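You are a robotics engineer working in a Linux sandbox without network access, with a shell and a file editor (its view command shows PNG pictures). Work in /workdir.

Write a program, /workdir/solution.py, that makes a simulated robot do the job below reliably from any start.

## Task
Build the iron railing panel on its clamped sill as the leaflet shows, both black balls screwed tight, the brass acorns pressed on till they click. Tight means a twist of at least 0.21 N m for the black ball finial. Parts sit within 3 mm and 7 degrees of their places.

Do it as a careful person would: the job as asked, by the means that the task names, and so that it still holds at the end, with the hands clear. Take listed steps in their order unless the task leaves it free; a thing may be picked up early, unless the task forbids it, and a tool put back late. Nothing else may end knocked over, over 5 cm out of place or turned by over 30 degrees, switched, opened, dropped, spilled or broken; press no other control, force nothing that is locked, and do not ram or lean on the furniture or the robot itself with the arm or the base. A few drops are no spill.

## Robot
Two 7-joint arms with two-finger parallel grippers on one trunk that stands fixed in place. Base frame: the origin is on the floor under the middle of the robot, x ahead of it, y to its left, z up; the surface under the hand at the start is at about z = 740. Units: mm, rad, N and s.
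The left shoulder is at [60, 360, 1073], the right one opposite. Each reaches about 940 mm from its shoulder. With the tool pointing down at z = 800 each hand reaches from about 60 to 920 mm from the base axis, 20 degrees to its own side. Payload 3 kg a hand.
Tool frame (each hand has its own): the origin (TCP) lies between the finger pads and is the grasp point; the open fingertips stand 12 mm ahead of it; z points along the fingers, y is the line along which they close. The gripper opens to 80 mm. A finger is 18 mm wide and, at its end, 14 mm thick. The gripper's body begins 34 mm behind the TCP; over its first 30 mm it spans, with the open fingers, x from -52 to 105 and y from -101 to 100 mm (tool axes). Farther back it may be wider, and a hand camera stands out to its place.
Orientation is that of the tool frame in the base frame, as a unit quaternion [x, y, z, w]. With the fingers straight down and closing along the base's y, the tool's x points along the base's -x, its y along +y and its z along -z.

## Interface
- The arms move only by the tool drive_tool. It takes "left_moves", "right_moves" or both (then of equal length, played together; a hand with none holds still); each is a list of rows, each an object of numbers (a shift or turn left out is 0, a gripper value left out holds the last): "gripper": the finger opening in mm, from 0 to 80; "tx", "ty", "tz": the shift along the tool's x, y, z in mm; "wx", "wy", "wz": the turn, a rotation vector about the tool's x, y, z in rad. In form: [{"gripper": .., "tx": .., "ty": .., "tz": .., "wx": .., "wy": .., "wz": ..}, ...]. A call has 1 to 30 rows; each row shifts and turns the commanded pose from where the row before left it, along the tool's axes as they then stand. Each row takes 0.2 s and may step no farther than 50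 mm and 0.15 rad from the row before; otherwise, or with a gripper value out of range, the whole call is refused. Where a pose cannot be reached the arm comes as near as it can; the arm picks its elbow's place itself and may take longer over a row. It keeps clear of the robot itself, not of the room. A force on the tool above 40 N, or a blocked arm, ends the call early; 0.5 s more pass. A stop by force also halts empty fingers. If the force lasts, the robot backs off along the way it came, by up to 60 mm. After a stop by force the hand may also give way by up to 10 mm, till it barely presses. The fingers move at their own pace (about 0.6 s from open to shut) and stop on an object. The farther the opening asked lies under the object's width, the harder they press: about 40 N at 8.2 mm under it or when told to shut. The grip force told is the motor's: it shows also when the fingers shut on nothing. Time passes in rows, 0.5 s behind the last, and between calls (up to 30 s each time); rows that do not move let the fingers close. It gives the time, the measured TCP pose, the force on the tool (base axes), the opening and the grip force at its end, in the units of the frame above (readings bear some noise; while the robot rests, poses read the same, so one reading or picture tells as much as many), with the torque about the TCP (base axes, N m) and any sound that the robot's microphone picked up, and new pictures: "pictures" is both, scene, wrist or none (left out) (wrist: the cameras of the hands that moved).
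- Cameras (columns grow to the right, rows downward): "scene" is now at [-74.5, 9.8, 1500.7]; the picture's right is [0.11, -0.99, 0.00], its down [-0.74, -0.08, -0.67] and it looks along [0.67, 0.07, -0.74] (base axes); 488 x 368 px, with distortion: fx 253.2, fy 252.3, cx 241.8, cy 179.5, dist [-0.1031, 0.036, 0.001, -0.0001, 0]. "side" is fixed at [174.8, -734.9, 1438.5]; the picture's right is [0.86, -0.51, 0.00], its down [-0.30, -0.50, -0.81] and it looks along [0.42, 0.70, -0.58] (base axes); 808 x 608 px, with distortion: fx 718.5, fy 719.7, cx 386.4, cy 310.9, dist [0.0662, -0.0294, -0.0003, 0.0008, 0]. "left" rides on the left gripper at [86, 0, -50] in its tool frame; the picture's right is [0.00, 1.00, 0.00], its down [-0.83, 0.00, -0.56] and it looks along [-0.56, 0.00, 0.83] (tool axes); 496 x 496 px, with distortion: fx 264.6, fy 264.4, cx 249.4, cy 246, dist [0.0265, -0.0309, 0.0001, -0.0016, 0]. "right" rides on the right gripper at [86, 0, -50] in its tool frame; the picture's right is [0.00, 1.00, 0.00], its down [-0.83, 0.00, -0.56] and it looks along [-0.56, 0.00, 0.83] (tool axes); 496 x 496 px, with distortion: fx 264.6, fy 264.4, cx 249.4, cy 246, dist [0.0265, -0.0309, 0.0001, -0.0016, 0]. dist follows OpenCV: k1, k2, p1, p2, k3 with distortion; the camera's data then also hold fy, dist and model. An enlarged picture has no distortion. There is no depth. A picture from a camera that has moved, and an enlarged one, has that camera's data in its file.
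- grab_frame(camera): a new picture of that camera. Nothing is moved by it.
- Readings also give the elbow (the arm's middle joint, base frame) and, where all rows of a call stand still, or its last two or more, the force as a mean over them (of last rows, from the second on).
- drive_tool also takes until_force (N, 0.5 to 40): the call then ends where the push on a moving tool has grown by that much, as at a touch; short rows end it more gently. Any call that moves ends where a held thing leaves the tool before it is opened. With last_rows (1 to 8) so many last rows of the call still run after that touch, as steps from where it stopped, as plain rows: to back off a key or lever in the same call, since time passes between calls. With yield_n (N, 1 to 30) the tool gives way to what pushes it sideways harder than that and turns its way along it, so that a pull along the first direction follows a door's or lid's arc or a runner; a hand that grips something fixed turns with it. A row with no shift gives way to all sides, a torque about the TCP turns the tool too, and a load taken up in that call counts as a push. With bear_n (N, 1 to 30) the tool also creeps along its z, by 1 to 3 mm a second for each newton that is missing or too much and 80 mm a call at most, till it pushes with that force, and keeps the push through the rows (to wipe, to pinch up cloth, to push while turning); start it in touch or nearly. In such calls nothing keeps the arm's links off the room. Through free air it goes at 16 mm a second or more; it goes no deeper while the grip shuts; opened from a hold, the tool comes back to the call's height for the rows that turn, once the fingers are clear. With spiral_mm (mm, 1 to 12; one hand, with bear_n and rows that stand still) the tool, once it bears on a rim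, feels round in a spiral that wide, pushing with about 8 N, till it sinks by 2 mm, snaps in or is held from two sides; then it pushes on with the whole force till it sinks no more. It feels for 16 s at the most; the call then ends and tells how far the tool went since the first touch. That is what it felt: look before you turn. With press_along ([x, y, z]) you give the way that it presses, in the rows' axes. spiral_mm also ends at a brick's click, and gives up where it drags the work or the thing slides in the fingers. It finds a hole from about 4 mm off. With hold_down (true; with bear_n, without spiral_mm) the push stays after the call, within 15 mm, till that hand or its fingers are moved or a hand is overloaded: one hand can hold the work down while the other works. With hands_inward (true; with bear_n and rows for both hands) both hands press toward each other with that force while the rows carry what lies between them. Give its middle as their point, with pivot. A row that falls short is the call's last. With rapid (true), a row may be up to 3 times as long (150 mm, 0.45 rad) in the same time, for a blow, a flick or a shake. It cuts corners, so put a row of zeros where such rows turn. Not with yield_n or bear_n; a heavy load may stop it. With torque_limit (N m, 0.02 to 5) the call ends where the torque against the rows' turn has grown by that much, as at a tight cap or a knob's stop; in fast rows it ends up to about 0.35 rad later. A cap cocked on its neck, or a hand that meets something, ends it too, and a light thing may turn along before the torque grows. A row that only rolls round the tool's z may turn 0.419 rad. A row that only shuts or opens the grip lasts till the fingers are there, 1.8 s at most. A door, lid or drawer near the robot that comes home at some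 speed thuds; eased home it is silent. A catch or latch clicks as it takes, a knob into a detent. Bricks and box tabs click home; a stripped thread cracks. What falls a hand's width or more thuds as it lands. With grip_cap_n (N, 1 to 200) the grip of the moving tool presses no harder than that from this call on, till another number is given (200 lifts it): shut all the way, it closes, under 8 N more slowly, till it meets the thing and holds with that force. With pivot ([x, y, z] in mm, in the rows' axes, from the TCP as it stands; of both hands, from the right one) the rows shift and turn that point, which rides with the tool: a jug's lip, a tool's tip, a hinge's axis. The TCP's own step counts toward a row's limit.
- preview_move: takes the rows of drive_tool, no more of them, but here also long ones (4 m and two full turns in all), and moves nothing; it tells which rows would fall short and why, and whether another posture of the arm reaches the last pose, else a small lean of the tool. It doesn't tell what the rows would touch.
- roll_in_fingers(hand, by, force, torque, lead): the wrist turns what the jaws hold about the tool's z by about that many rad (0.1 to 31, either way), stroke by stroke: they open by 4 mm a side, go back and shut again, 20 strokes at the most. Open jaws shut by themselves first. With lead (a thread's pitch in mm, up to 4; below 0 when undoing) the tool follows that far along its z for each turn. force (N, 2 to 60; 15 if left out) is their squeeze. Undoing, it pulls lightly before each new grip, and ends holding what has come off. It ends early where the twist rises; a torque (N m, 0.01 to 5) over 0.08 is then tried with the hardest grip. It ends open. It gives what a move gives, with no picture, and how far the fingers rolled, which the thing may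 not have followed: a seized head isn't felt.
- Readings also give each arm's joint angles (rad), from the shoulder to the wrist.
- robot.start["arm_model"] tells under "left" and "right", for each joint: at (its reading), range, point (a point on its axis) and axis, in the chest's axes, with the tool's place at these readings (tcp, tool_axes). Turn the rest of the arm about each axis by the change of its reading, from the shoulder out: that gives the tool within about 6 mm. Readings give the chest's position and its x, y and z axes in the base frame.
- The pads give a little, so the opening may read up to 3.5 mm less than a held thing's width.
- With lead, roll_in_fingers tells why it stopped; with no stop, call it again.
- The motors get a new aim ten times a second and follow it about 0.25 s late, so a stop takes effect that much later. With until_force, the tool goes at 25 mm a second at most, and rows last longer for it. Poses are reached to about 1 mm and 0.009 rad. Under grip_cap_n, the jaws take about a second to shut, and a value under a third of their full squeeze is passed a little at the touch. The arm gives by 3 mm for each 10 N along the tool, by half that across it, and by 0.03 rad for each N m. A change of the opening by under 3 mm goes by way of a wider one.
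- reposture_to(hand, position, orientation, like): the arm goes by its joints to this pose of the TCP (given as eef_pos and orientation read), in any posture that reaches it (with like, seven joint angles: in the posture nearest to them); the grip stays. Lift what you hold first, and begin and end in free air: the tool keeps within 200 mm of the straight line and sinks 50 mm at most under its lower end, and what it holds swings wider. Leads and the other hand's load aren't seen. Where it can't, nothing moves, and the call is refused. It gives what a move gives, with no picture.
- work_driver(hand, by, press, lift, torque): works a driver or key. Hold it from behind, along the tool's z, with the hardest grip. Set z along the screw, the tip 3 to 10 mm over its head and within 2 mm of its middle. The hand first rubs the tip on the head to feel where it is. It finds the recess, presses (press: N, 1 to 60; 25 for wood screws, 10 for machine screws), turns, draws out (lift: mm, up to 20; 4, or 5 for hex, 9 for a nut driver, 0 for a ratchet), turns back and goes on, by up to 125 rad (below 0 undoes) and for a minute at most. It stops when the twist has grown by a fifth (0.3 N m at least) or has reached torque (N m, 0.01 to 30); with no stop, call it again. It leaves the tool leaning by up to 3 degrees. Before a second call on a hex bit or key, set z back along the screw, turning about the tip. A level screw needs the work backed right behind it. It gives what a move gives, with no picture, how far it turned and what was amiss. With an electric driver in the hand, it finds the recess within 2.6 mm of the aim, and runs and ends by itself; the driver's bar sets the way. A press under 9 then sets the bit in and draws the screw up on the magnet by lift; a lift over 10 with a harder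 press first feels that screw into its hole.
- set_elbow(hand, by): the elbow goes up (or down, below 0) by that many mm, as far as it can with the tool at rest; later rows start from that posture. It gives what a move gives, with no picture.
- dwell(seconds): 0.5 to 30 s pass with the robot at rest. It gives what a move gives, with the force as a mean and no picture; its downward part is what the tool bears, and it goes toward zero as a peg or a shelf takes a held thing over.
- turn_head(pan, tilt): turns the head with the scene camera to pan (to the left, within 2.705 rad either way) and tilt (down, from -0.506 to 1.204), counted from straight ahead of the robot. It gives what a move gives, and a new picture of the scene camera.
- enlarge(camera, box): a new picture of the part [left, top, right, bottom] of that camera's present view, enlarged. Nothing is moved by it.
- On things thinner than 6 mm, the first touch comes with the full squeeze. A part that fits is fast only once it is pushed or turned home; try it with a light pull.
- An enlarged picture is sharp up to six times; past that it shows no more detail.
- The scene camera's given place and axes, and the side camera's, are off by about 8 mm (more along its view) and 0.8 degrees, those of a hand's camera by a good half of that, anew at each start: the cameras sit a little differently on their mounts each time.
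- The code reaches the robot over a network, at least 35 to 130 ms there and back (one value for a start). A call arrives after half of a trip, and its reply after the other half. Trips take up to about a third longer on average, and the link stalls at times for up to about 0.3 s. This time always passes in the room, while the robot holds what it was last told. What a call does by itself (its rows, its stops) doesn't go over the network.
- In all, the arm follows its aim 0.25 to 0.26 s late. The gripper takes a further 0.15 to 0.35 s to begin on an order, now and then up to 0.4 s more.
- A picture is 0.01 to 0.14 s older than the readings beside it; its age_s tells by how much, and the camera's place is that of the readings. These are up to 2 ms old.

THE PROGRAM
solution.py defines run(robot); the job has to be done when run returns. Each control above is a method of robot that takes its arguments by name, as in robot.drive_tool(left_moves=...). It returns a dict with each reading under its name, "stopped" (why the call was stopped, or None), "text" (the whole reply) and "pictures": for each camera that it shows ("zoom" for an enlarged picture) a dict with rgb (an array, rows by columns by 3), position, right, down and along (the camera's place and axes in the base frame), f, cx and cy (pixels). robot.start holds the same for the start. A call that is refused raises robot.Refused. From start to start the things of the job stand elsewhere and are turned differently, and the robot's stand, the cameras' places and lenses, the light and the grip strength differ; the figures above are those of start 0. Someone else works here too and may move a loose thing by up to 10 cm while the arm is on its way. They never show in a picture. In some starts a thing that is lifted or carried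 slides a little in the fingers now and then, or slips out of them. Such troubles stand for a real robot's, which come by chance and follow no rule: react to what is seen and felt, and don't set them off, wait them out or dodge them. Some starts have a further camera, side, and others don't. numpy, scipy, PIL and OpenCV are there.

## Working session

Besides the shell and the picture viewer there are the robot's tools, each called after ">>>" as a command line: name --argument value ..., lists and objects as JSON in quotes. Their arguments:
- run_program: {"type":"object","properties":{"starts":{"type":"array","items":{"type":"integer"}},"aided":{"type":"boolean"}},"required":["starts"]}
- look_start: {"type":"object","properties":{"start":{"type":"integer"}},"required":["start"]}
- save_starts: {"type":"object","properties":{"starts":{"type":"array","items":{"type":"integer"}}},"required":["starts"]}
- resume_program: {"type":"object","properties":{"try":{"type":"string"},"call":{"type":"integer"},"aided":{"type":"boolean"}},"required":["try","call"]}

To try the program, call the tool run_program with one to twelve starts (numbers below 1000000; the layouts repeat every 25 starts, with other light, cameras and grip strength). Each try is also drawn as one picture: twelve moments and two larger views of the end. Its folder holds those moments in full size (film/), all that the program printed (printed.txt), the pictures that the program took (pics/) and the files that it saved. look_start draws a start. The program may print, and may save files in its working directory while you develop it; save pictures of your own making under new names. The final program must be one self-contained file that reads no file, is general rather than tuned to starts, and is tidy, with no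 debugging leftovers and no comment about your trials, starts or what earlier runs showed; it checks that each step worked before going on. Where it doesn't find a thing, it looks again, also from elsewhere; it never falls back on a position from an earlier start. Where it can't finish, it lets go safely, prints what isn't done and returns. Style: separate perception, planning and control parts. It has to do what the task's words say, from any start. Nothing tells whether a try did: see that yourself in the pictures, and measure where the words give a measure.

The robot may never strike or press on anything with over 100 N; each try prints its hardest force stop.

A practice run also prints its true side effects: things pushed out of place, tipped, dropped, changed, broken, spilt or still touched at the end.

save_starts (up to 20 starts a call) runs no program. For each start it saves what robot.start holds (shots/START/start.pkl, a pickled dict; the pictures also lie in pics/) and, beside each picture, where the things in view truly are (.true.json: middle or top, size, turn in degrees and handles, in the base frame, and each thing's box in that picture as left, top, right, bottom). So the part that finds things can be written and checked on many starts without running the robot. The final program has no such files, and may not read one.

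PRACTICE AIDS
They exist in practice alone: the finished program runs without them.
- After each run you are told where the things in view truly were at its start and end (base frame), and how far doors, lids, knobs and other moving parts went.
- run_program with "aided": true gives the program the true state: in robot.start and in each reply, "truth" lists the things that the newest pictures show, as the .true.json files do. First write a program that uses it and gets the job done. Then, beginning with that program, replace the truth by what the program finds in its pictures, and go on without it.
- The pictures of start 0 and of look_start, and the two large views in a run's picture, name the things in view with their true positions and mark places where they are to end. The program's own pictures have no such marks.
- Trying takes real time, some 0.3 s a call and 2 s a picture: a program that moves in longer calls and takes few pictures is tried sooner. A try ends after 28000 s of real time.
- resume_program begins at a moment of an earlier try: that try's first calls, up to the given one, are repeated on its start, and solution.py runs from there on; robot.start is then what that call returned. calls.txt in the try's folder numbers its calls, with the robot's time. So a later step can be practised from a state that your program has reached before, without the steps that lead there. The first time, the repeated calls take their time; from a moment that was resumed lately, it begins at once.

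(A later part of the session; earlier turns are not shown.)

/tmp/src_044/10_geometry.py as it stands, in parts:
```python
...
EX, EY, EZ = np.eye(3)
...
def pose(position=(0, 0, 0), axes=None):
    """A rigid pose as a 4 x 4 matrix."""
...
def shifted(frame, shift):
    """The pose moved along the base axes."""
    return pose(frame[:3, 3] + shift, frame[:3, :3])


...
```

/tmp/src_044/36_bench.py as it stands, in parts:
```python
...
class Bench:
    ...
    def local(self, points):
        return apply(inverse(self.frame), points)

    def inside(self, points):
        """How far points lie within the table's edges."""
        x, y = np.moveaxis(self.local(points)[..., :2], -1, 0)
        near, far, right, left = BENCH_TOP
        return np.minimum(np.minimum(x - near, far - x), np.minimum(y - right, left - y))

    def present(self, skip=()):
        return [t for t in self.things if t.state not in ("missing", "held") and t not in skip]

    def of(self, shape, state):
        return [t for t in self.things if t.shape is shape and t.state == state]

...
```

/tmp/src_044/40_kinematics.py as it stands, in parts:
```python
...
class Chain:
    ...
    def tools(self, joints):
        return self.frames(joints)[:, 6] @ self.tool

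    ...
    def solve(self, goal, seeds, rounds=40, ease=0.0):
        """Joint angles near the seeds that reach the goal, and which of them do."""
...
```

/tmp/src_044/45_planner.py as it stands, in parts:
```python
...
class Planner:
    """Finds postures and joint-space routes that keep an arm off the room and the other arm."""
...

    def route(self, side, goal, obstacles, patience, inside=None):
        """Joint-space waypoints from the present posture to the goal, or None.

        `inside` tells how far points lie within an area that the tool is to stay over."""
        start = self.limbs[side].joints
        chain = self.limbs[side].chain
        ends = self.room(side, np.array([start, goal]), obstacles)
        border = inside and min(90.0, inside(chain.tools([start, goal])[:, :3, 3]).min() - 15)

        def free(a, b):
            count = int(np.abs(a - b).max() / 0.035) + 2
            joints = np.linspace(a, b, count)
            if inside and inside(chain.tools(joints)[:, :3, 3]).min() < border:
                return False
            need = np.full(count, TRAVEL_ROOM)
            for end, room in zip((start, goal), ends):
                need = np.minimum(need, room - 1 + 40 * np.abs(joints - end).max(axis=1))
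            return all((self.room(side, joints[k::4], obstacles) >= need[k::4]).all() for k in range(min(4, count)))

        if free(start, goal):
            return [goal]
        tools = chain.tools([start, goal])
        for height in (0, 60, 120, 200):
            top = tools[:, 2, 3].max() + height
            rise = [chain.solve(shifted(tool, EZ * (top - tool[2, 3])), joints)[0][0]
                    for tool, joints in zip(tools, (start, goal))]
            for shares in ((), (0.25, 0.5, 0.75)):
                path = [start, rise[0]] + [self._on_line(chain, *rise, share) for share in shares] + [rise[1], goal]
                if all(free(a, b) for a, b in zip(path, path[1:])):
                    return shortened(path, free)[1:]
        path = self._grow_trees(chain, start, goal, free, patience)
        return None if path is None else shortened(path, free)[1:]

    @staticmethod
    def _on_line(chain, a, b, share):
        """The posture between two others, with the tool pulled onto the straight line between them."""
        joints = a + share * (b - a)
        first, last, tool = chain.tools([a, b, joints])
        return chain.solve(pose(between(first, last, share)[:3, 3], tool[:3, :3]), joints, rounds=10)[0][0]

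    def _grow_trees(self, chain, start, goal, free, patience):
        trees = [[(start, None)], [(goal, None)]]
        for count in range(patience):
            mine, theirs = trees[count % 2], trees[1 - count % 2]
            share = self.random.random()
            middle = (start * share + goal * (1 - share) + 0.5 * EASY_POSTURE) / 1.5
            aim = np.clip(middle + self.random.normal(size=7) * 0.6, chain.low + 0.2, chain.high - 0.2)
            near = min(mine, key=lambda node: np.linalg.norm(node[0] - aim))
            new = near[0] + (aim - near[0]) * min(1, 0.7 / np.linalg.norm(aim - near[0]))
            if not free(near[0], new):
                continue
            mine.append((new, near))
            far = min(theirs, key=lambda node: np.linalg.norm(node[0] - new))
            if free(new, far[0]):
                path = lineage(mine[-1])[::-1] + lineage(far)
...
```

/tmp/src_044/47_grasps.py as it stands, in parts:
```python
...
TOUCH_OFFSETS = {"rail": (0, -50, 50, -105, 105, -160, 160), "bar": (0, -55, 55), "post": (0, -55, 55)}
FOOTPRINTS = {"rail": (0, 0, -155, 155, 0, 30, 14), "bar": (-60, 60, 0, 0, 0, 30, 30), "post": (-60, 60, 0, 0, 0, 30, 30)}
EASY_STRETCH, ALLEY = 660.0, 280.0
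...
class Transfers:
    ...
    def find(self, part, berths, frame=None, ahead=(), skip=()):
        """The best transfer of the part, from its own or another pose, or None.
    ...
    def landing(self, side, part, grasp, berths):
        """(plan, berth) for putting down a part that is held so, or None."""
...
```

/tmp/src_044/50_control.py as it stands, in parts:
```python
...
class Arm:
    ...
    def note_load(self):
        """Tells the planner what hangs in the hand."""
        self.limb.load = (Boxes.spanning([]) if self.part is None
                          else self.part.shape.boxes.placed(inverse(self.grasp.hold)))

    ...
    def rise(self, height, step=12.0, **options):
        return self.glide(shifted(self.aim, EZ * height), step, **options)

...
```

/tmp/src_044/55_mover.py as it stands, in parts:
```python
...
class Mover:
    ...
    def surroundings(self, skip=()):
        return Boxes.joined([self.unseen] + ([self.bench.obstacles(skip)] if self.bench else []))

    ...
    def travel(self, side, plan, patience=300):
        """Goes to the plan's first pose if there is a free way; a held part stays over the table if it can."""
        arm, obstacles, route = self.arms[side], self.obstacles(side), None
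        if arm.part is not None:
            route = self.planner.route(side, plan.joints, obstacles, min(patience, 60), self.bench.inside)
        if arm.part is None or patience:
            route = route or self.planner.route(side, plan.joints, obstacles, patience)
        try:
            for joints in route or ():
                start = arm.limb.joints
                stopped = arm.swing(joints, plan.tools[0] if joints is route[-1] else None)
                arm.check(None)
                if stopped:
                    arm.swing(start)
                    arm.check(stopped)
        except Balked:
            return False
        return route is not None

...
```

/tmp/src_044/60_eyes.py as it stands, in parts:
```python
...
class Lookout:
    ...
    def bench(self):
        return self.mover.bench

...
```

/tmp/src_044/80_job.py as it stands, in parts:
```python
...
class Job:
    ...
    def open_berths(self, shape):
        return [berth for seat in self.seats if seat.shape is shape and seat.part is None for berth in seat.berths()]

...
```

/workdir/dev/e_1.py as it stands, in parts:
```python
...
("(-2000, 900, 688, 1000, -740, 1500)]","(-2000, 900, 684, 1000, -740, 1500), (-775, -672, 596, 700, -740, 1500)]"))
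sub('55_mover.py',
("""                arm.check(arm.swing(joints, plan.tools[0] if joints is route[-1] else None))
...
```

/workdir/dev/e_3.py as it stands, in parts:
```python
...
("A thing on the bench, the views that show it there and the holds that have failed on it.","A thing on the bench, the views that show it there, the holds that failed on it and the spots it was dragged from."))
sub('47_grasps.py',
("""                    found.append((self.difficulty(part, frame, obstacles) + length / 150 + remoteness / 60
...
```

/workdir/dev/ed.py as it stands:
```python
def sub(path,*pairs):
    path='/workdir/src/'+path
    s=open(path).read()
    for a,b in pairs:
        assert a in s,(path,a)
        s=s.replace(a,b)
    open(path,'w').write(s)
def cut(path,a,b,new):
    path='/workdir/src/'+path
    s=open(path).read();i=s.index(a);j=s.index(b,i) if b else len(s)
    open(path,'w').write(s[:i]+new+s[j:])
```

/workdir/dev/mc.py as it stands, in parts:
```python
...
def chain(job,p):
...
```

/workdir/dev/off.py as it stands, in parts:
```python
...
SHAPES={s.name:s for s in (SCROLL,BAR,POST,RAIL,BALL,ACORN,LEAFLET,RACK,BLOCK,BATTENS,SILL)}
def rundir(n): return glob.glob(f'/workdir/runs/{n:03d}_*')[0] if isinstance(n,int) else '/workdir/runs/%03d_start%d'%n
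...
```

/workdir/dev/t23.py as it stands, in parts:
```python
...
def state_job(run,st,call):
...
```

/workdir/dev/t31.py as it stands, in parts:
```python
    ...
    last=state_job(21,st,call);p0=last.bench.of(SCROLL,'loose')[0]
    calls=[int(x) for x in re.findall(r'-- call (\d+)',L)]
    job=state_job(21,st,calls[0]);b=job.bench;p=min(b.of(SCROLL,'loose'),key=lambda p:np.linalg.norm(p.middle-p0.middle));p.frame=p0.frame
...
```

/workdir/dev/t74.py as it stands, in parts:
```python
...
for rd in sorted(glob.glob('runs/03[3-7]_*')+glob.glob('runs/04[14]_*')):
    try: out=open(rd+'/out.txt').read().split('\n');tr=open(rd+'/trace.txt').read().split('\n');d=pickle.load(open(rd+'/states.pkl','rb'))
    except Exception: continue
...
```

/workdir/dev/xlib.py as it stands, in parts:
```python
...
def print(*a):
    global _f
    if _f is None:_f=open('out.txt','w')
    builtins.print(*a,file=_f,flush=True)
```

```bash
cd /workdir; cat src/40_kinematics.py | sed -n 20,93p; cd dev; cat > /tmp/edit4.py <<'E'
from ed import sub,cut
sub('45_planner.py',
('''        `inside` tells how far points lie within an area that the tool is to stay over."""''',
'''        With `inside`, which tells how far points lie within an area, the tool stays over that and keeps low."""'''),
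('''        if free(start, goal):
            return [goal]
        tools''','''        for path in itertools.chain(self._low_paths(chain, start, goal) if inside else (), [[start, goal]]):
            if all(free(a, b) for a, b in zip(path, path[1:])):
                return path[1:]
        tools'''),
('''    @staticmethod
    def _on_line(''','''    @staticmethod
    def _low_paths(chain, start, goal):
        """Paths that go most of the way to a higher goal before they rise."""
        first, last = chain.tools([start, goal])
        way = last[:3, 3] - first[:3, 3]
        for share in (0.8, 0.65, 0.5, 0.35) if way[2] > 70 and np.linalg.norm(way[:2]) > 120 else ():
            joints = start + share * (goal - start)
            tool = pose(first[:3, 3] + way * (share, share, 0), chain.tools(joints)[0, :3, :3])
            low, high = (chain.solve(shifted(tool, EZ * height), joints)[0][0] for height in (15, way[2]))
            yield [start, low, goal]
            yield [start, low, high, goal]

    @staticmethod
    def _on_line('''))
sub('47_grasps.py',('''FOOTPRINTS = {"rail": (0, 0, -155, 155, 0, 30, 14), "bar": (-60, 60, 0, 0, 0, 30, 30), "post": (-60, 60, 0, 0, 0, 30, 30)}''',
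'''FOOTPRINTS = {"rail": (0, 0, -155, 155, 0, 30, 14), **dict.fromkeys(("bar", "post"), (-60, 60, 0, 0, 0, 30, 30))}'''))
E
PYTHONPATH=. python3 /tmp/edit4.py
cat > t75.py <<'E'
from t23 import *
import re
import off
off.log=lambda *a:None
for st in map(int,sys.argv[1:]):
  out=open(rundir((44,st))+'/out.txt').read().split('\n')
  call=None
  for l in out:
    m=re.match(r'-- call (\d+)',l)
    if m: call=int(m[1])
    m=re.match(r'transfer (\w+) \[(.*?)\] -> seat',l)
    if not m or call is None: continue
    job=state_job(44,st,call);b=job.bench
    p=min(b.of(SHAPES[m[1]],'loose'),key=lambda t:np.linalg.norm(b.local(t.middle)-np.array(m[2].split(),float)))
    tf=job.transfers.find(p,job.open_berths(p.shape))
    if tf is None: continue
    a=job.arms[tf.side];a.part=p;a.grasp=tf.grasp;p.state='held';a.note_load();a.limb.joints=tf.taking.joints;a.limb.tool=tf.taking.tools[0];a.limb.opening=tf.grasp.width
    L=job.transfers.landing(tf.side,p,tf.grasp,job.open_berths(p.shape))
    if L is None: continue
    obs=job.mover.surroundings();P=job.mover.planner;ch=a.limb.chain
    res=[]
    for mode in (0,1):
        P._low_paths=(lambda *x:()) if not mode else Planner._low_paths
        t=time.time();r=P.route(tf.side,L[0].joints,obs,60,b.inside) or P.route(tf.side,L[0].joints,obs,300)
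        if r is None: res.append('none');continue
        path=[a.limb.joints]+r
        pts=np.vstack([ch.tools(np.linspace(u,v,int(np.abs(u-v).max()/.05)+2))[:,:3,3] for u,v in zip(path,path[1:])])
        loc=b.local(pts);w=np.linalg.norm(np.diff(loc,axis=0),axis=1);h=loc[1:,2];d=b.inside(pts)[1:]
        res.append('n%d len %3.0f mean h %3.0f max %3.0f min %3.0f risk %5.1f %.1fs'%(len(r),w.sum(),(w*h).sum()/w.sum(),h.max(),h.min(),(w*h/100*np.exp(-d/(40+.4*h))).sum(),time.time()-t))
    print(st,m[1],b.local(p.middle).round(),' | '.join(res),flush=True)
E
(python3 t75.py 201 219 > /tmp/o0 2>&1 & python3 t75.py 215 220 > /tmp/o1 2>&1; wait); cat /tmp/o0 /tmp/o1
```

```text
        self.skew = np.array([np.cross(np.eye(3), a) for a in self.axes])
        self.links = self._link_volumes()
        bends = np.tile(self.rest, (60, 1))
        bends[:, 3] = np.linspace(self.low[3], self.high[3], len(bends))
        wrists = self.frames(bends)[:, 3, :3] @ np.r_[self.points[4], 1]
        self.length = np.linalg.norm(wrists - self.points[1], axis=1).max()

    def _link_volumes(self):
        shoulder, _, upper, elbow, wrist, _, _ = self.points
        hinge, side = self.axes[3], -self.axes[5] * np.sign(shoulder[1])
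        forward = unit(self.axes[4] * np.sign(self.axes[4] @ (wrist - elbow)))
        root = wrist + forward * ((elbow - wrist) @ forward)
        back = -self.tool[:3, 2]
        axle = self.tool[:3, 3] + back * ((wrist - self.tool[:3, 3]) @ back)
        return [(1, Boxes.capsule(shoulder + 0.4 * (upper - shoulder), upper, 66)),
                (2, Boxes.capsule(elbow - 55 * hinge, elbow + 55 * hinge, 62)),
                (3, Boxes.capsule(root + 30 * forward, wrist - 200 * forward, 66)),
                (4, Boxes.capsule(wrist - 190 * forward + 55 * side, wrist + 85 * side, 48)),
                (4, Boxes.capsule(wrist - 5 * side, wrist + 70 * side, 52)),
                (5, Boxes.capsule(axle + 40 * back, axle - 55 * back, 52))]

    def frames(self, joints):
        """The motion of each link from the model's posture, for rows of joint angles."""
        change = np.atleast_2d(joints) - self.rest
        turn = (np.eye(3) + np.sin(change)[..., None, None] * self.skew
                + (1 - np.cos(change))[..., None, None] * (self.skew @ self.skew))
        out = np.zeros(change.shape + (4, 4))
        out[..., :3, :3] = turn
        out[..., :3, 3] = self.points - (turn @ self.points[..., None])[..., 0]
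        out[..., 3, 3] = 1
        for k in range(1, 7):
            out[:, k] = out[:, k - 1] @ out[:, k]
        return out

    def tools(self, joints):
        return self.frames(joints)[:, 6] @ self.tool

    def within_reach(self, tools):
        """Which of these tool poses the stretched arm is long enough for."""
        wrist = apply(inverse(self.tool), self.points[4])
        shoulder = np.einsum("...i,...ij->...j", self.points[1] - tools[..., :3, 3], tools[..., :3, :3])
        aside = np.linalg.norm(shoulder[..., :2], axis=-1) - np.linalg.norm(wrist[:2])
        return np.hypot(aside, shoulder[..., 2] - wrist[2]) < self.length

    def solve(self, goal, seeds, rounds=40, ease=0.0):
        """Joint angles near the seeds that reach the goal, and which of them do."""
        joints = np.array(np.atleast_2d(seeds), float)
        low, high = self.low + JOINT_MARGIN, self.high - JOINT_MARGIN
        for count in range(rounds + 1):
            frames = self.frames(joints)
            tools = frames[:, 6] @ self.tool
            miss = np.hstack([(goal[..., :3, 3] - tools[:, :3, 3]) / 300,
                              turn_vector(goal[..., :3, :3] @ tools[:, :3, :3].transpose(0, 2, 1))])
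            error = np.linalg.norm(miss, axis=1)
            if count == rounds or (not ease and error.max() < 1e-3):
                break
            axes = (frames[..., :3, :3] @ self.axes[..., None])[..., 0]
            points = (frames[..., :3, :3] @ self.points[..., None])[..., 0] + frames[..., :3, 3]
            jacobian = np.concatenate([np.cross(axes, tools[:, None, :3, 3] - points) / 300, axes], axis=2)
            square = jacobian.transpose(0, 2, 1) @ jacobian + 2e-3 * np.eye(6)
            drift = np.zeros_like(joints)
            if count < rounds - 10:
                drift = ease * POSTURE_WEIGHT * (EASY_POSTURE - joints)
            wanted = miss[..., None] - jacobian.transpose(0, 2, 1) @ drift[..., None]
            step = drift + (jacobian @ np.linalg.solve(square, wanted))[..., 0]
            step *= np.minimum(1, 0.5 / np.maximum(np.abs(step).max(axis=1, keepdims=True), 1e-9))
            joints = np.clip(joints + step, low, high)
        return joints, error < 5e-3

    def strain(self, joints):
        """How awkward each posture is."""
        room = np.minimum(joints - self.low, self.high - joints)
        return ((POSTURE_WEIGHT * (joints - EASY_POSTURE) ** 2).sum(axis=-1)
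                + 30 * (np.maximum(0, 0.4 - room) ** 2).sum(axis=-1))
201 scroll [ 186. -375.    8.] n2 len 517 mean h 122 max 133 min  69 risk  22.9 0.1s | n2 len 517 mean h 122 max 133 min  69 risk  22.9 0.0s
201 scroll [-116. -475.    8.] n3 len 540 mean h 123 max 136 min  68 risk  73.2 0.1s | n3 len 540 mean h 123 max 136 min  68 risk  73.2 0.1s
201 scroll [ 112. -498.    8.] n3 len 488 mean h 109 max 134 min  66 risk  34.2 0.1s | n3 len 488 mean h 109 max 134 min  66 risk  34.2 0.1s
201 scroll [-115. -475.    8.] n2 len 462 mean h 137 max 194 min  65 risk  67.0 0.1s | n2 len 462 mean h 137 max 194 min  65 risk  67.0 0.1s
201 bar [ 40. 275.  95.] n1 len 363 mean h 254 max 276 min 231 risk 133.6 0.0s | n1 len 363 mean h 254 max 276 min 231 risk 133.6 0.0s
201 bar [ 40. 275.  95.] n1 len 363 mean h 254 max 276 min 231 risk 133.5 0.0s | n1 len 363 mean h 254 max 276 min 231 risk 133.5 0.0s
201 bar [ 40. 335.  94.] n1 len 347 mean h 253 max 276 min 230 risk 128.7 0.0s | n1 len 347 mean h 253 max 276 min 230 risk 128.7 0.0s
201 bar [ 40. 395.  94.] n1 len 331 mean h 253 max 276 min 230 risk 129.7 0.0s | n1 len 331 mean h 253 max 276 min 230 risk 129.7 0.0s
201 post [-60. 305.  94.] n3 len 668 mean h 338 max 366 min 231 risk 590.3 0.0s | n3 len 668 mean h 338 max 366 min 231 risk 590.3 0.0s
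201 post [-60. 365.  94.] n2 len 631 mean h 287 max 336 min 221 risk 334.2 0.0s | n2 len 631 mean h 287 max 336 min 221 risk 334.2 0.0s
201 rail [-165.  -39.   16.] n2 len 326 mean h 190 max 227 min  84 risk 228.9 0.0s | n2 len 326 mean h 190 max 227 min  84 risk 228.9 0.0s
201 ball [-83. 106.  19.] n2 len 372 mean h 237 max 248 min 167 risk 210.9 0.0s | n2 len 372 mean h 237 max 248 min 167 risk 210.9 0.0s
201 ball [ 99. 337.  19.] n1 len 276 mean h 171 max 247 min  95 risk  44.4 0.0s | n3 len 371 mean h 185 max 247 min  80 risk  72.4 0.0s
201 acorn [ -95. -254.   21.] n2 len 380 mean h 222 max 263 min  98 risk 219.4 0.0s | n2 len 380 mean h 222 max 263 min  98 risk 219.4 0.0s
201 acorn [ -91. -362.   21.] n2 len 567 mean h 240 max 275 min  99 risk 312.8 0.0s | n2 len 567 mean h 240 max 275 min  99 risk 312.8 0.0s
201 acorn [-180. -333.   21.] n2 len 646 mean h 243 max 271 min 107 risk 551.4 0.0s | n2 len 646 mean h 243 max 271 min 107 risk 551.4 0.0s
219 scroll [ 165. -431.    8.] n2 len 693 mean h 149 max 193 min  97 risk  76.5 0.0s | n2 len 693 mean h 149 max 193 min  97 risk  76.5 0.0s
219 scroll [-138. -440.    8.] n2 len 545 mean h 118 max 144 min  67 risk  81.1 0.1s | n2 len 545 mean h 118 max 144 min  67 risk  81.1 0.1s
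219 scroll [-140. -425.    8.] n3 len 492 mean h 143 max 197 min  65 risk 101.5 0.1s | n3 len 492 mean h 143 max 197 min  65 risk 101.5 0.1s
219 scroll [-141. -426.    9.] n3 len 492 mean h 143 max 197 min  66 risk 102.5 0.1s | n3 len 492 mean h 143 max 197 min  66 risk 102.5 0.1s
219 bar [ 40. 275.  95.] n1 len 363 mean h 254 max 276 min 231 risk 133.6 0.0s | n1 len 363 mean h 254 max 276 min 231 risk 133.6 0.0s
219 bar [ 40. 335.  94.] n1 len 347 mean h 253 max 276 min 230 risk 128.8 0.0s | n1 len 347 mean h 253 max 276 min 230 risk 128.8 0.0s
219 bar [ 40. 395.  94.] n1 len 331 mean h 253 max 276 min 230 risk 129.6 0.0s | n1 len 331 mean h 253 max 276 min 230 risk 129.6 0.0s
219 post [-60. 305.  94.] n3 len 668 mean h 338 max 366 min 231 risk 591.1 0.0s | n3 len 668 mean h 338 max 366 min 231 risk 591.1 0.0s
219 post [-60. 365.  94.] n1 len 235 mean h 250 max 276 min 222 risk 120.4 0.0s | n1 len 235 mean h 250 max 276 min 222 risk 120.4 0.0s
219 rail [-140.  -25.   16.] n2 len 296 mean h 186 max 224 min  86 risk 173.7 0.0s | n2 len 296 mean h 186 max 224 min  86 risk 173.7 0.0s
219 ball [-139. -275.   19.] n2 len 375 mean h 216 max 266 min  88 risk 267.5 0.0s | n2 len 375 mean h 216 max 266 min  88 risk 267.5 0.0s
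219 ball [ 79. 478.  19.] n1 len 386 mean h 165 max 247 min  84 risk  67.3 0.0s | n3 len 497 mean h 152 max 247 min  76 risk  85.2 0.0s
219 acorn [ 130. -170.   21.] n2 len 336 mean h 218 max 258 min 107 risk  73.2 0.0s | n2 len 336 mean h 218 max 258 min 107 risk  73.2 0.0s
219 acorn [ -33. -471.   21.] n2 len 665 mean h 238 max 261 min 103 risk 334.2 0.0s | n3 len 637 mean h 196 max 259 min  86 risk 201.3 0.0s
219 acorn [  45. -176.   21.] n2 len 290 mean h 244 max 254 min 239 risk  95.9 0.0s | n2 len 290 mean h 244 max 254 min 239 risk  95.9 0.0s
219 acorn [  60. -499.   21.] n2 len 691 mean h 235 max 255 min 104 risk 354.3 0.0s | n3 len 665 mean h 176 max 255 min  85 risk 148.3 0.0s
219 acorn [  53. -528.   21.] n2 len 722 mean h 236 max 255 min 104 risk 427.7 0.0s | n3 len 694 mean h 176 max 256 min  85 risk 160.9 0.0s
215 scroll [161. 475.   8.] n2 len 558 mean h 160 max 204 min  92 risk 136.9 0.1s | n2 len 558 mean h 160 max 204 min  92 risk 136.9 0.1s
215 scroll [-95. 143.  23.] n2 len 374 mean h 138 max 191 min  91 risk  73.9 0.1s | n2 len 374 mean h 138 max 191 min  91 risk  73.9 0.1s
215 scroll [ 210. -375.    8.] n2 len 571 mean h 143 max 194 min  65 risk  53.1 0.1s | n2 len 571 mean h 143 max 194 min  65 risk  53.1 0.1s
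215 scroll [ 210. -375.    8.] n2 len 355 mean h 122 max 144 min  67 risk  17.3 0.1s | n3 len 402 mean h 117 max 144 min  65 risk  17.9 0.0s
215 scroll [ 210. -375.    8.] n3 len 500 mean h 165 max 204 min  70 risk  60.0 0.1s | n3 len 500 mean h 165 max 204 min  70 risk  60.0 0.1s
215 bar [ 40. 275.  95.] n1 len 286 mean h 254 max 276 min 231 risk 110.4 0.0s | n1 len 286 mean h 254 max 276 min 231 risk 110.4 0.0s
215 bar [ 39. 335.  95.] n2 len 500 mean h 287 max 336 min 234 risk 242.3 0.0s | n2 len 500 mean h 287 max 336 min 234 risk 242.3 0.0s
215 bar [ 40. 395.  94.] n1 len 332 mean h 253 max 276 min 230 risk 129.5 0.0s | n1 len 332 mean h 253 max 276 min 230 risk 129.5 0.0s
215 post [-60. 305.  94.] n3 len 668 mean h 339 max 369 min 229 risk 596.7 0.0s | n3 len 668 mean h 339 max 369 min 229 risk 596.7 0.0s
215 post [-61. 365.  94.] n1 len 235 mean h 251 max 276 min 222 risk 121.0 0.0s | n1 len 235 mean h 251 max 276 min 222 risk 121.0 0.0s
215 rail [-123.    2.   16.] n2 len 168 mean h 216 max 221 min 190 risk 101.5 0.0s | n2 len 168 mean h 216 max 221 min 190 risk 101.5 0.0s
215 ball [-163.  330.   19.] n2 len 695 mean h 227 max 247 min 104 risk 486.6 0.0s | n3 len 671 mean h 187 max 247 min  76 risk 316.8 0.1s
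215 ball [-148.  456.   19.] n1 len 517 mean h 150 max 247 min  74 risk  78.5 0.0s | n3 len 565 mean h 197 max 282 min  69 risk 249.5 0.0s
215 ball [-147.  456.   19.] n1 len 517 mean h 151 max 247 min  74 risk  79.0 0.0s | n3 len 565 mean h 197 max 282 min  69 risk 249.3 0.0s
215 acorn [-175.  -55.   21.] n2 len 352 mean h 220 max 261 min 105 risk 337.5 0.0s | n2 len 352 mean h 220 max 261 min 105 risk 337.5 0.0s
215 acorn [ 133. -270.   21.] n2 len 418 mean h 215 max 255 min 100 risk  89.4 0.1s | n2 len 418 mean h 215 max 255 min 100 risk  89.4 0.1s
215 acorn [ 131. -269.   21.] n2 len 417 mean h 215 max 255 min 100 risk  89.4 0.1s | n2 len 417 mean h 215 max 255 min 100 risk  89.4 0.1s
215 acorn [ 109. -458.   21.] n2 len 737 mean h 237 max 255 min 104 risk 294.2 0.0s | n3 len 709 mean h 196 max 256 min  85 risk 151.2 0.0s
220 scroll [ 200. -330.    8.] n2 len 302 mean h 117 max 144 min  65 risk  12.8 0.0s | n3 len 352 mean h 110 max 144 min  62 risk  12.1 0.0s
220 scroll [ -90. -475.    8.] n3 len 662 mean h 184 max 204 min  88 risk 202.0 0.0s | n3 len 662 mean h 184 max 204 min  88 risk 202.0 0.1s
220 scroll [-174. -381.    8.] n3 len 700 mean h 191 max 211 min  96 risk 259.5 0.1s | n3 len 700 mean h 191 max 211 min  96 risk 259.5 0.1s
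220 scroll [ -90. -475.    8.] n3 len 790 mean h 189 max 211 min  79 risk 214.7 0.0s | n3 len 790 mean h 189 max 211 min  79 risk 214.7 0.0s
220 scroll [-115. -400.    8.] n3 len 744 mean h 197 max 232 min  72 risk 256.3 0.1s | n3 len 744 mean h 197 max 232 min  72 risk 256.3 0.1s
220 bar [ 40. 275.  95.] n1 len 286 mean h 254 max 276 min 232 risk 111.1 0.0s | n1 len 286 mean h 254 max 276 min 232 risk 111.1 0.0s
220 bar [ 39. 335.  94.] n1 len 347 mean h 254 max 276 min 231 risk 129.3 0.0s | n1 len 347 mean h 254 max 276 min 231 risk 129.3 0.0s
220 bar [ 40. 395.  94.] n1 len 331 mean h 253 max 276 min 230 risk 130.1 0.0s | n1 len 331 mean h 253 max 276 min 230 risk 130.1 0.0s
220 post [-61. 305.  94.] n1 len 179 mean h 249 max 276 min 221 risk  94.2 0.0s | n1 len 179 mean h 249 max 276 min 221 risk  94.2 0.0s
220 post [-61. 365.  94.] n2 len 660 mean h 294 max 336 min 221 risk 336.1 0.1s | n2 len 660 mean h 294 max 336 min 221 risk 336.1 0.1s
220 rail [-140.    0.   16.] n2 len 295 mean h 185 max 224 min  84 risk 170.8 0.0s | n2 len 295 mean h 185 max 224 min  84 risk 170.8 0.0s
220 ball [-210.  140.   19.] n2 len 556 mean h 247 max 301 min  91 risk 701.5 0.0s | n2 len 556 mean h 247 max 301 min  91 risk 701.5 0.1s
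220 ball [204. 361.  19.] n1 len 347 mean h 173 max 247 min  91 risk  49.7 0.0s | n3 len 453 mean h 170 max 247 min  77 risk  66.8 0.0s
220 acorn [-165. -247.   21.] n2 len 412 mean h 225 max 256 min 111 risk 356.6 0.0s | n2 len 412 mean h 225 max 256 min 111 risk 356.6 0.0s
220 acorn [-204. -427.   21.] n2 len 692 mean h 248 max 284 min  95 risk 644.2 0.0s | n3 len 645 mean h 200 max 270 min  85 risk 395.4 0.0s
220 acorn [  60. -500.   21.] n2 len 774 mean h 237 max 255 min 107 risk 375.1 0.0s | n3 len 745 mean h 196 max 255 min  86 risk 182.2 0.0s
```

```bash
cd /workdir/dev; cat > /tmp/edit4.py <<'E'
from ed import sub,cut
sub('45_planner.py',
('''patience, inside=None):''','''patience, table=None):'''),
('''        With `inside`, which tells how far points lie within an area, the tool stays over that and keeps low."""''',
'''        With a `table`, the tool stays over it, on the way where a dropped part would least likely leave it."""'''),
('''        border = inside and min(90.0, inside(chain''','''        border = table and min(90.0, table.inside(chain'''),
('''            if inside and inside(chain''','''            if table and table.inside(chain'''),
('''        for path in itertools.chain(self._low_paths(chain, start, goal) if inside else (), [[start, goal]]):
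''','''        paths = [[start, goal]]
        if table:
            paths = sorted(paths + self._late_rises(chain, start, goal), key=lambda path: table.drop_risk(
                chain.tools(np.vstack([np.linspace(a, b, 12) for a, b in zip(path, path[1:])]))[:, :3, 3]))
        for path in paths:
'''))
cut('45_planner.py','''    @staticmethod
    def _low_paths''','''    @staticmethod
    def _on_line(''','''    @staticmethod
    def _late_rises(chain, start, goal):
        """Paths to a higher goal that reach its height only after a share of the way."""
        first, last = chain.tools([start, goal])
        way, paths = last[:3, 3] - first[:3, 3], []
        for share in (0, 0.2, 0.35, 0.5, 0.65, 0.8) if way[2] > 50 else ():
            joints = start + share * (goal - start)
            tool = pose(first[:3, 3] + way * (share, share, 0), chain.tools(joints)[0, :3, :3])
            low, high = (chain.solve(shifted(tool, EZ * height), joints)[0][0] for height in (20, way[2]))
            paths += [[start, high, goal]] + [[start, low, goal], [start, low, high, goal]] * (share > 0)
        return paths

''')
sub('55_mover.py',('min(patience, 60), self.bench.inside)','min(patience, 60), self.bench)'))
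sub('36_bench.py',('''    def present(self''','''    def drop_risk(self, way):
        """A measure of how likely a part that is dropped somewhere along these points would leave the table."""
        height = np.maximum(way[1:, 2] - self.level, 0)
        lengths = np.linalg.norm(np.diff(way, axis=0), axis=1)
        return float(np.sum(lengths * height * np.exp(-self.inside(way[1:]) / (40 + 0.4 * height))))

    def present(self'''))
E
PYTHONPATH=. python3 /tmp/edit4.py; sed -i 's/_low_paths=(lambda \*x:())/_late_rises=(lambda *x:[])/; s/Planner._low_paths/Planner._late_rises/; s/obs,60,b.inside)/obs,60,b)/' t75.py
(python3 t75.py 201 219 > /tmp/o0 2>&1 & python3 t75.py 215 220 > /tmp/o1 2>&1; wait); cat /tmp/o0 /tmp/o1 | grep -v " bar "
```

```text
201 scroll [ 186. -375.    8.] n2 len 517 mean h 122 max 133 min  69 risk  22.9 0.0s | n2 len 521 mean h 122 max 133 min  70 risk  23.2 0.0s
201 scroll [-116. -475.    8.] n3 len 540 mean h 123 max 136 min  68 risk  73.2 0.1s | n3 len 540 mean h 123 max 136 min  68 risk  73.2 0.1s
201 scroll [ 112. -498.    8.] n3 len 488 mean h 109 max 134 min  66 risk  34.2 0.1s | n3 len 488 mean h 109 max 134 min  66 risk  34.2 0.1s
201 scroll [-115. -475.    8.] n2 len 462 mean h 137 max 194 min  65 risk  67.0 0.1s | n2 len 462 mean h 137 max 194 min  65 risk  67.0 0.1s
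201 post [-60. 305.  94.] n3 len 668 mean h 338 max 366 min 231 risk 590.3 0.0s | n3 len 668 mean h 338 max 366 min 231 risk 590.3 0.1s
201 post [-60. 365.  94.] n2 len 631 mean h 287 max 336 min 221 risk 334.2 0.0s | n2 len 631 mean h 287 max 336 min 221 risk 334.2 0.1s
201 rail [-165.  -39.   16.] n2 len 326 mean h 190 max 227 min  84 risk 228.9 0.0s | n2 len 275 mean h 178 max 222 min  82 risk 137.8 0.0s
201 ball [-83. 106.  19.] n2 len 372 mean h 237 max 248 min 167 risk 210.9 0.0s | n2 len 298 mean h 215 max 247 min 153 risk 130.2 0.0s
201 ball [ 99. 337.  19.] n1 len 276 mean h 171 max 247 min  95 risk  44.4 0.0s | n1 len 276 mean h 171 max 247 min  95 risk  44.4 0.0s
201 acorn [ -95. -254.   21.] n2 len 380 mean h 222 max 263 min  98 risk 219.4 0.0s | n2 len 342 mean h 215 max 260 min  97 risk 177.0 0.0s
201 acorn [ -91. -362.   21.] n2 len 567 mean h 240 max 275 min  99 risk 312.8 0.0s | n2 len 446 mean h 207 max 258 min  95 risk 185.7 0.0s
201 acorn [-180. -333.   21.] n2 len 646 mean h 243 max 271 min 107 risk 551.4 0.0s | n2 len 506 mean h 206 max 255 min  94 risk 277.1 0.0s
219 scroll [ 165. -431.    8.] n2 len 693 mean h 149 max 193 min  97 risk  76.5 0.0s | n2 len 693 mean h 149 max 193 min  97 risk  76.5 0.1s
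219 scroll [-138. -440.    8.] n2 len 545 mean h 118 max 144 min  67 risk  81.1 0.1s | n2 len 545 mean h 119 max 143 min  68 risk  80.0 0.1s
219 scroll [-140. -425.    8.] n3 len 492 mean h 143 max 197 min  65 risk 101.5 0.1s | n3 len 492 mean h 143 max 197 min  65 risk 101.5 0.2s
219 scroll [-141. -426.    9.] n3 len 492 mean h 143 max 197 min  66 risk 102.5 0.1s | n3 len 492 mean h 143 max 197 min  66 risk 102.5 0.2s
219 post [-60. 305.  94.] n3 len 668 mean h 338 max 366 min 231 risk 591.1 0.0s | n3 len 668 mean h 338 max 366 min 231 risk 591.1 0.1s
219 post [-60. 365.  94.] n1 len 235 mean h 250 max 276 min 222 risk 120.4 0.0s | n2 len 242 mean h 236 max 276 min 219 risk 113.7 0.0s
219 rail [-140.  -25.   16.] n2 len 296 mean h 186 max 224 min  86 risk 173.7 0.0s | n2 len 296 mean h 186 max 224 min  86 risk 173.7 0.0s
219 ball [-139. -275.   19.] n2 len 375 mean h 216 max 266 min  88 risk 267.5 0.0s | n2 len 293 mean h 190 max 249 min  85 risk 136.2 0.0s
219 ball [ 79. 478.  19.] n1 len 386 mean h 165 max 247 min  84 risk  67.3 0.0s | n2 len 389 mean h 148 max 247 min  78 risk  57.6 0.0s
219 acorn [ 130. -170.   21.] n2 len 336 mean h 218 max 258 min 107 risk  73.2 0.0s | n2 len 259 mean h 196 max 255 min 102 risk  50.0 0.0s
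219 acorn [ -33. -471.   21.] n2 len 665 mean h 238 max 261 min 103 risk 334.2 0.0s | n2 len 526 mean h 199 max 256 min  98 risk 163.5 0.0s
219 acorn [  45. -176.   21.] n2 len 290 mean h 244 max 254 min 239 risk  95.9 0.0s | n2 len 290 mean h 244 max 254 min 239 risk  95.9 0.0s
219 acorn [  60. -499.   21.] n2 len 691 mean h 235 max 255 min 104 risk 354.3 0.0s | n3 len 660 mean h 178 max 255 min  86 risk 148.9 0.0s
219 acorn [  53. -528.   21.] n2 len 722 mean h 236 max 255 min 104 risk 427.7 0.0s | n3 len 689 mean h 178 max 256 min  86 risk 161.6 0.0s
215 scroll [161. 475.   8.] n2 len 558 mean h 160 max 204 min  92 risk 136.9 0.1s | n2 len 558 mean h 160 max 204 min  92 risk 136.9 0.1s
215 scroll [-95. 143.  23.] n2 len 374 mean h 138 max 191 min  91 risk  73.9 0.1s | n2 len 169 mean h  97 max 136 min  59 risk  14.4 0.0s
215 scroll [ 210. -375.    8.] n2 len 571 mean h 143 max 194 min  65 risk  53.1 0.1s | n2 len 571 mean h 143 max 194 min  65 risk  53.1 0.1s
215 scroll [ 210. -375.    8.] n2 len 355 mean h 122 max 144 min  67 risk  17.3 0.1s | n2 len 351 mean h 116 max 144 min  66 risk  15.6 0.1s
215 scroll [ 210. -375.    8.] n3 len 500 mean h 165 max 204 min  70 risk  60.0 0.1s | n3 len 500 mean h 165 max 204 min  70 risk  60.0 0.1s
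215 post [-60. 305.  94.] n3 len 668 mean h 339 max 369 min 229 risk 596.7 0.0s | n3 len 668 mean h 339 max 369 min 229 risk 596.7 0.1s
215 post [-61. 365.  94.] n1 len 235 mean h 251 max 276 min 222 risk 121.0 0.0s | n2 len 242 mean h 237 max 276 min 219 risk 114.0 0.0s
215 rail [-123.    2.   16.] n2 len 168 mean h 216 max 221 min 190 risk 101.5 0.0s | n2 len 168 mean h 216 max 221 min 190 risk 101.5 0.0s
215 ball [-163.  330.   19.] n2 len 695 mean h 227 max 247 min 104 risk 486.6 0.0s | n2 len 557 mean h 196 max 247 min  80 risk 264.2 0.1s
215 ball [-148.  456.   19.] n1 len 517 mean h 150 max 247 min  74 risk  78.5 0.0s | n1 len 517 mean h 150 max 247 min  74 risk  78.5 0.0s
215 ball [-147.  456.   19.] n1 len 517 mean h 151 max 247 min  74 risk  79.0 0.0s | n1 len 517 mean h 151 max 247 min  74 risk  79.0 0.1s
215 acorn [-175.  -55.   21.] n2 len 352 mean h 220 max 261 min 105 risk 337.5 0.0s | n2 len 299 mean h 207 max 257 min 100 risk 209.8 0.0s
215 acorn [ 133. -270.   21.] n2 len 418 mean h 215 max 255 min 100 risk  89.4 0.1s | n2 len 402 mean h 210 max 255 min  91 risk  85.4 0.1s
215 acorn [ 131. -269.   21.] n2 len 417 mean h 215 max 255 min 100 risk  89.4 0.1s | n2 len 400 mean h 210 max 255 min  91 risk  85.4 0.1s
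215 acorn [ 109. -458.   21.] n2 len 737 mean h 237 max 255 min 104 risk 294.2 0.0s | n2 len 593 mean h 201 max 256 min  96 risk 139.0 0.0s
220 scroll [ 200. -330.    8.] n2 len 302 mean h 117 max 144 min  65 risk  12.8 0.0s | n3 len 348 mean h 111 max 144 min  63 risk  12.1 0.0s
220 scroll [ -90. -475.    8.] n3 len 662 mean h 184 max 204 min  88 risk 202.0 0.0s | n3 len 662 mean h 184 max 204 min  88 risk 202.0 0.1s
220 scroll [-174. -381.    8.] n3 len 700 mean h 191 max 211 min  96 risk 259.5 0.1s | n3 len 700 mean h 191 max 211 min  96 risk 259.5 0.1s
220 scroll [ -90. -475.    8.] n3 len 790 mean h 189 max 211 min  79 risk 214.7 0.0s | n3 len 790 mean h 189 max 211 min  79 risk 214.7 0.1s
220 scroll [-115. -400.    8.] n3 len 744 mean h 197 max 232 min  72 risk 256.3 0.1s | n3 len 744 mean h 197 max 232 min  72 risk 256.3 0.1s
220 post [-61. 305.  94.] n1 len 179 mean h 249 max 276 min 221 risk  94.2 0.0s | n2 len 188 mean h 237 max 276 min 218 risk  90.2 0.0s
220 post [-61. 365.  94.] n2 len 660 mean h 294 max 336 min 221 risk 336.1 0.1s | n2 len 660 mean h 294 max 336 min 221 risk 336.1 0.1s
220 rail [-140.    0.   16.] n2 len 295 mean h 185 max 224 min  84 risk 170.8 0.0s | n2 len 295 mean h 185 max 224 min  84 risk 170.8 0.0s
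220 ball [-210.  140.   19.] n2 len 556 mean h 247 max 301 min  91 risk 701.5 0.0s | n2 len 433 mean h 198 max 258 min  83 risk 284.2 0.0s
220 ball [204. 361.  19.] n1 len 347 mean h 173 max 247 min  91 risk  49.7 0.0s | n2 len 351 mean h 153 max 247 min  79 risk  42.8 0.0s
220 acorn [-165. -247.   21.] n2 len 412 mean h 225 max 256 min 111 risk 356.6 0.0s | n2 len 329 mean h 208 max 255 min 108 risk 198.0 0.0s
220 acorn [-204. -427.   21.] n2 len 692 mean h 248 max 284 min  95 risk 644.2 0.0s | n2 len 534 mean h 197 max 259 min  92 risk 282.8 0.0s
220 acorn [  60. -500.   21.] n2 len 774 mean h 237 max 255 min 107 risk 375.1 0.0s | n2 len 627 mean h 203 max 256 min 101 risk 169.9 0.0s
```

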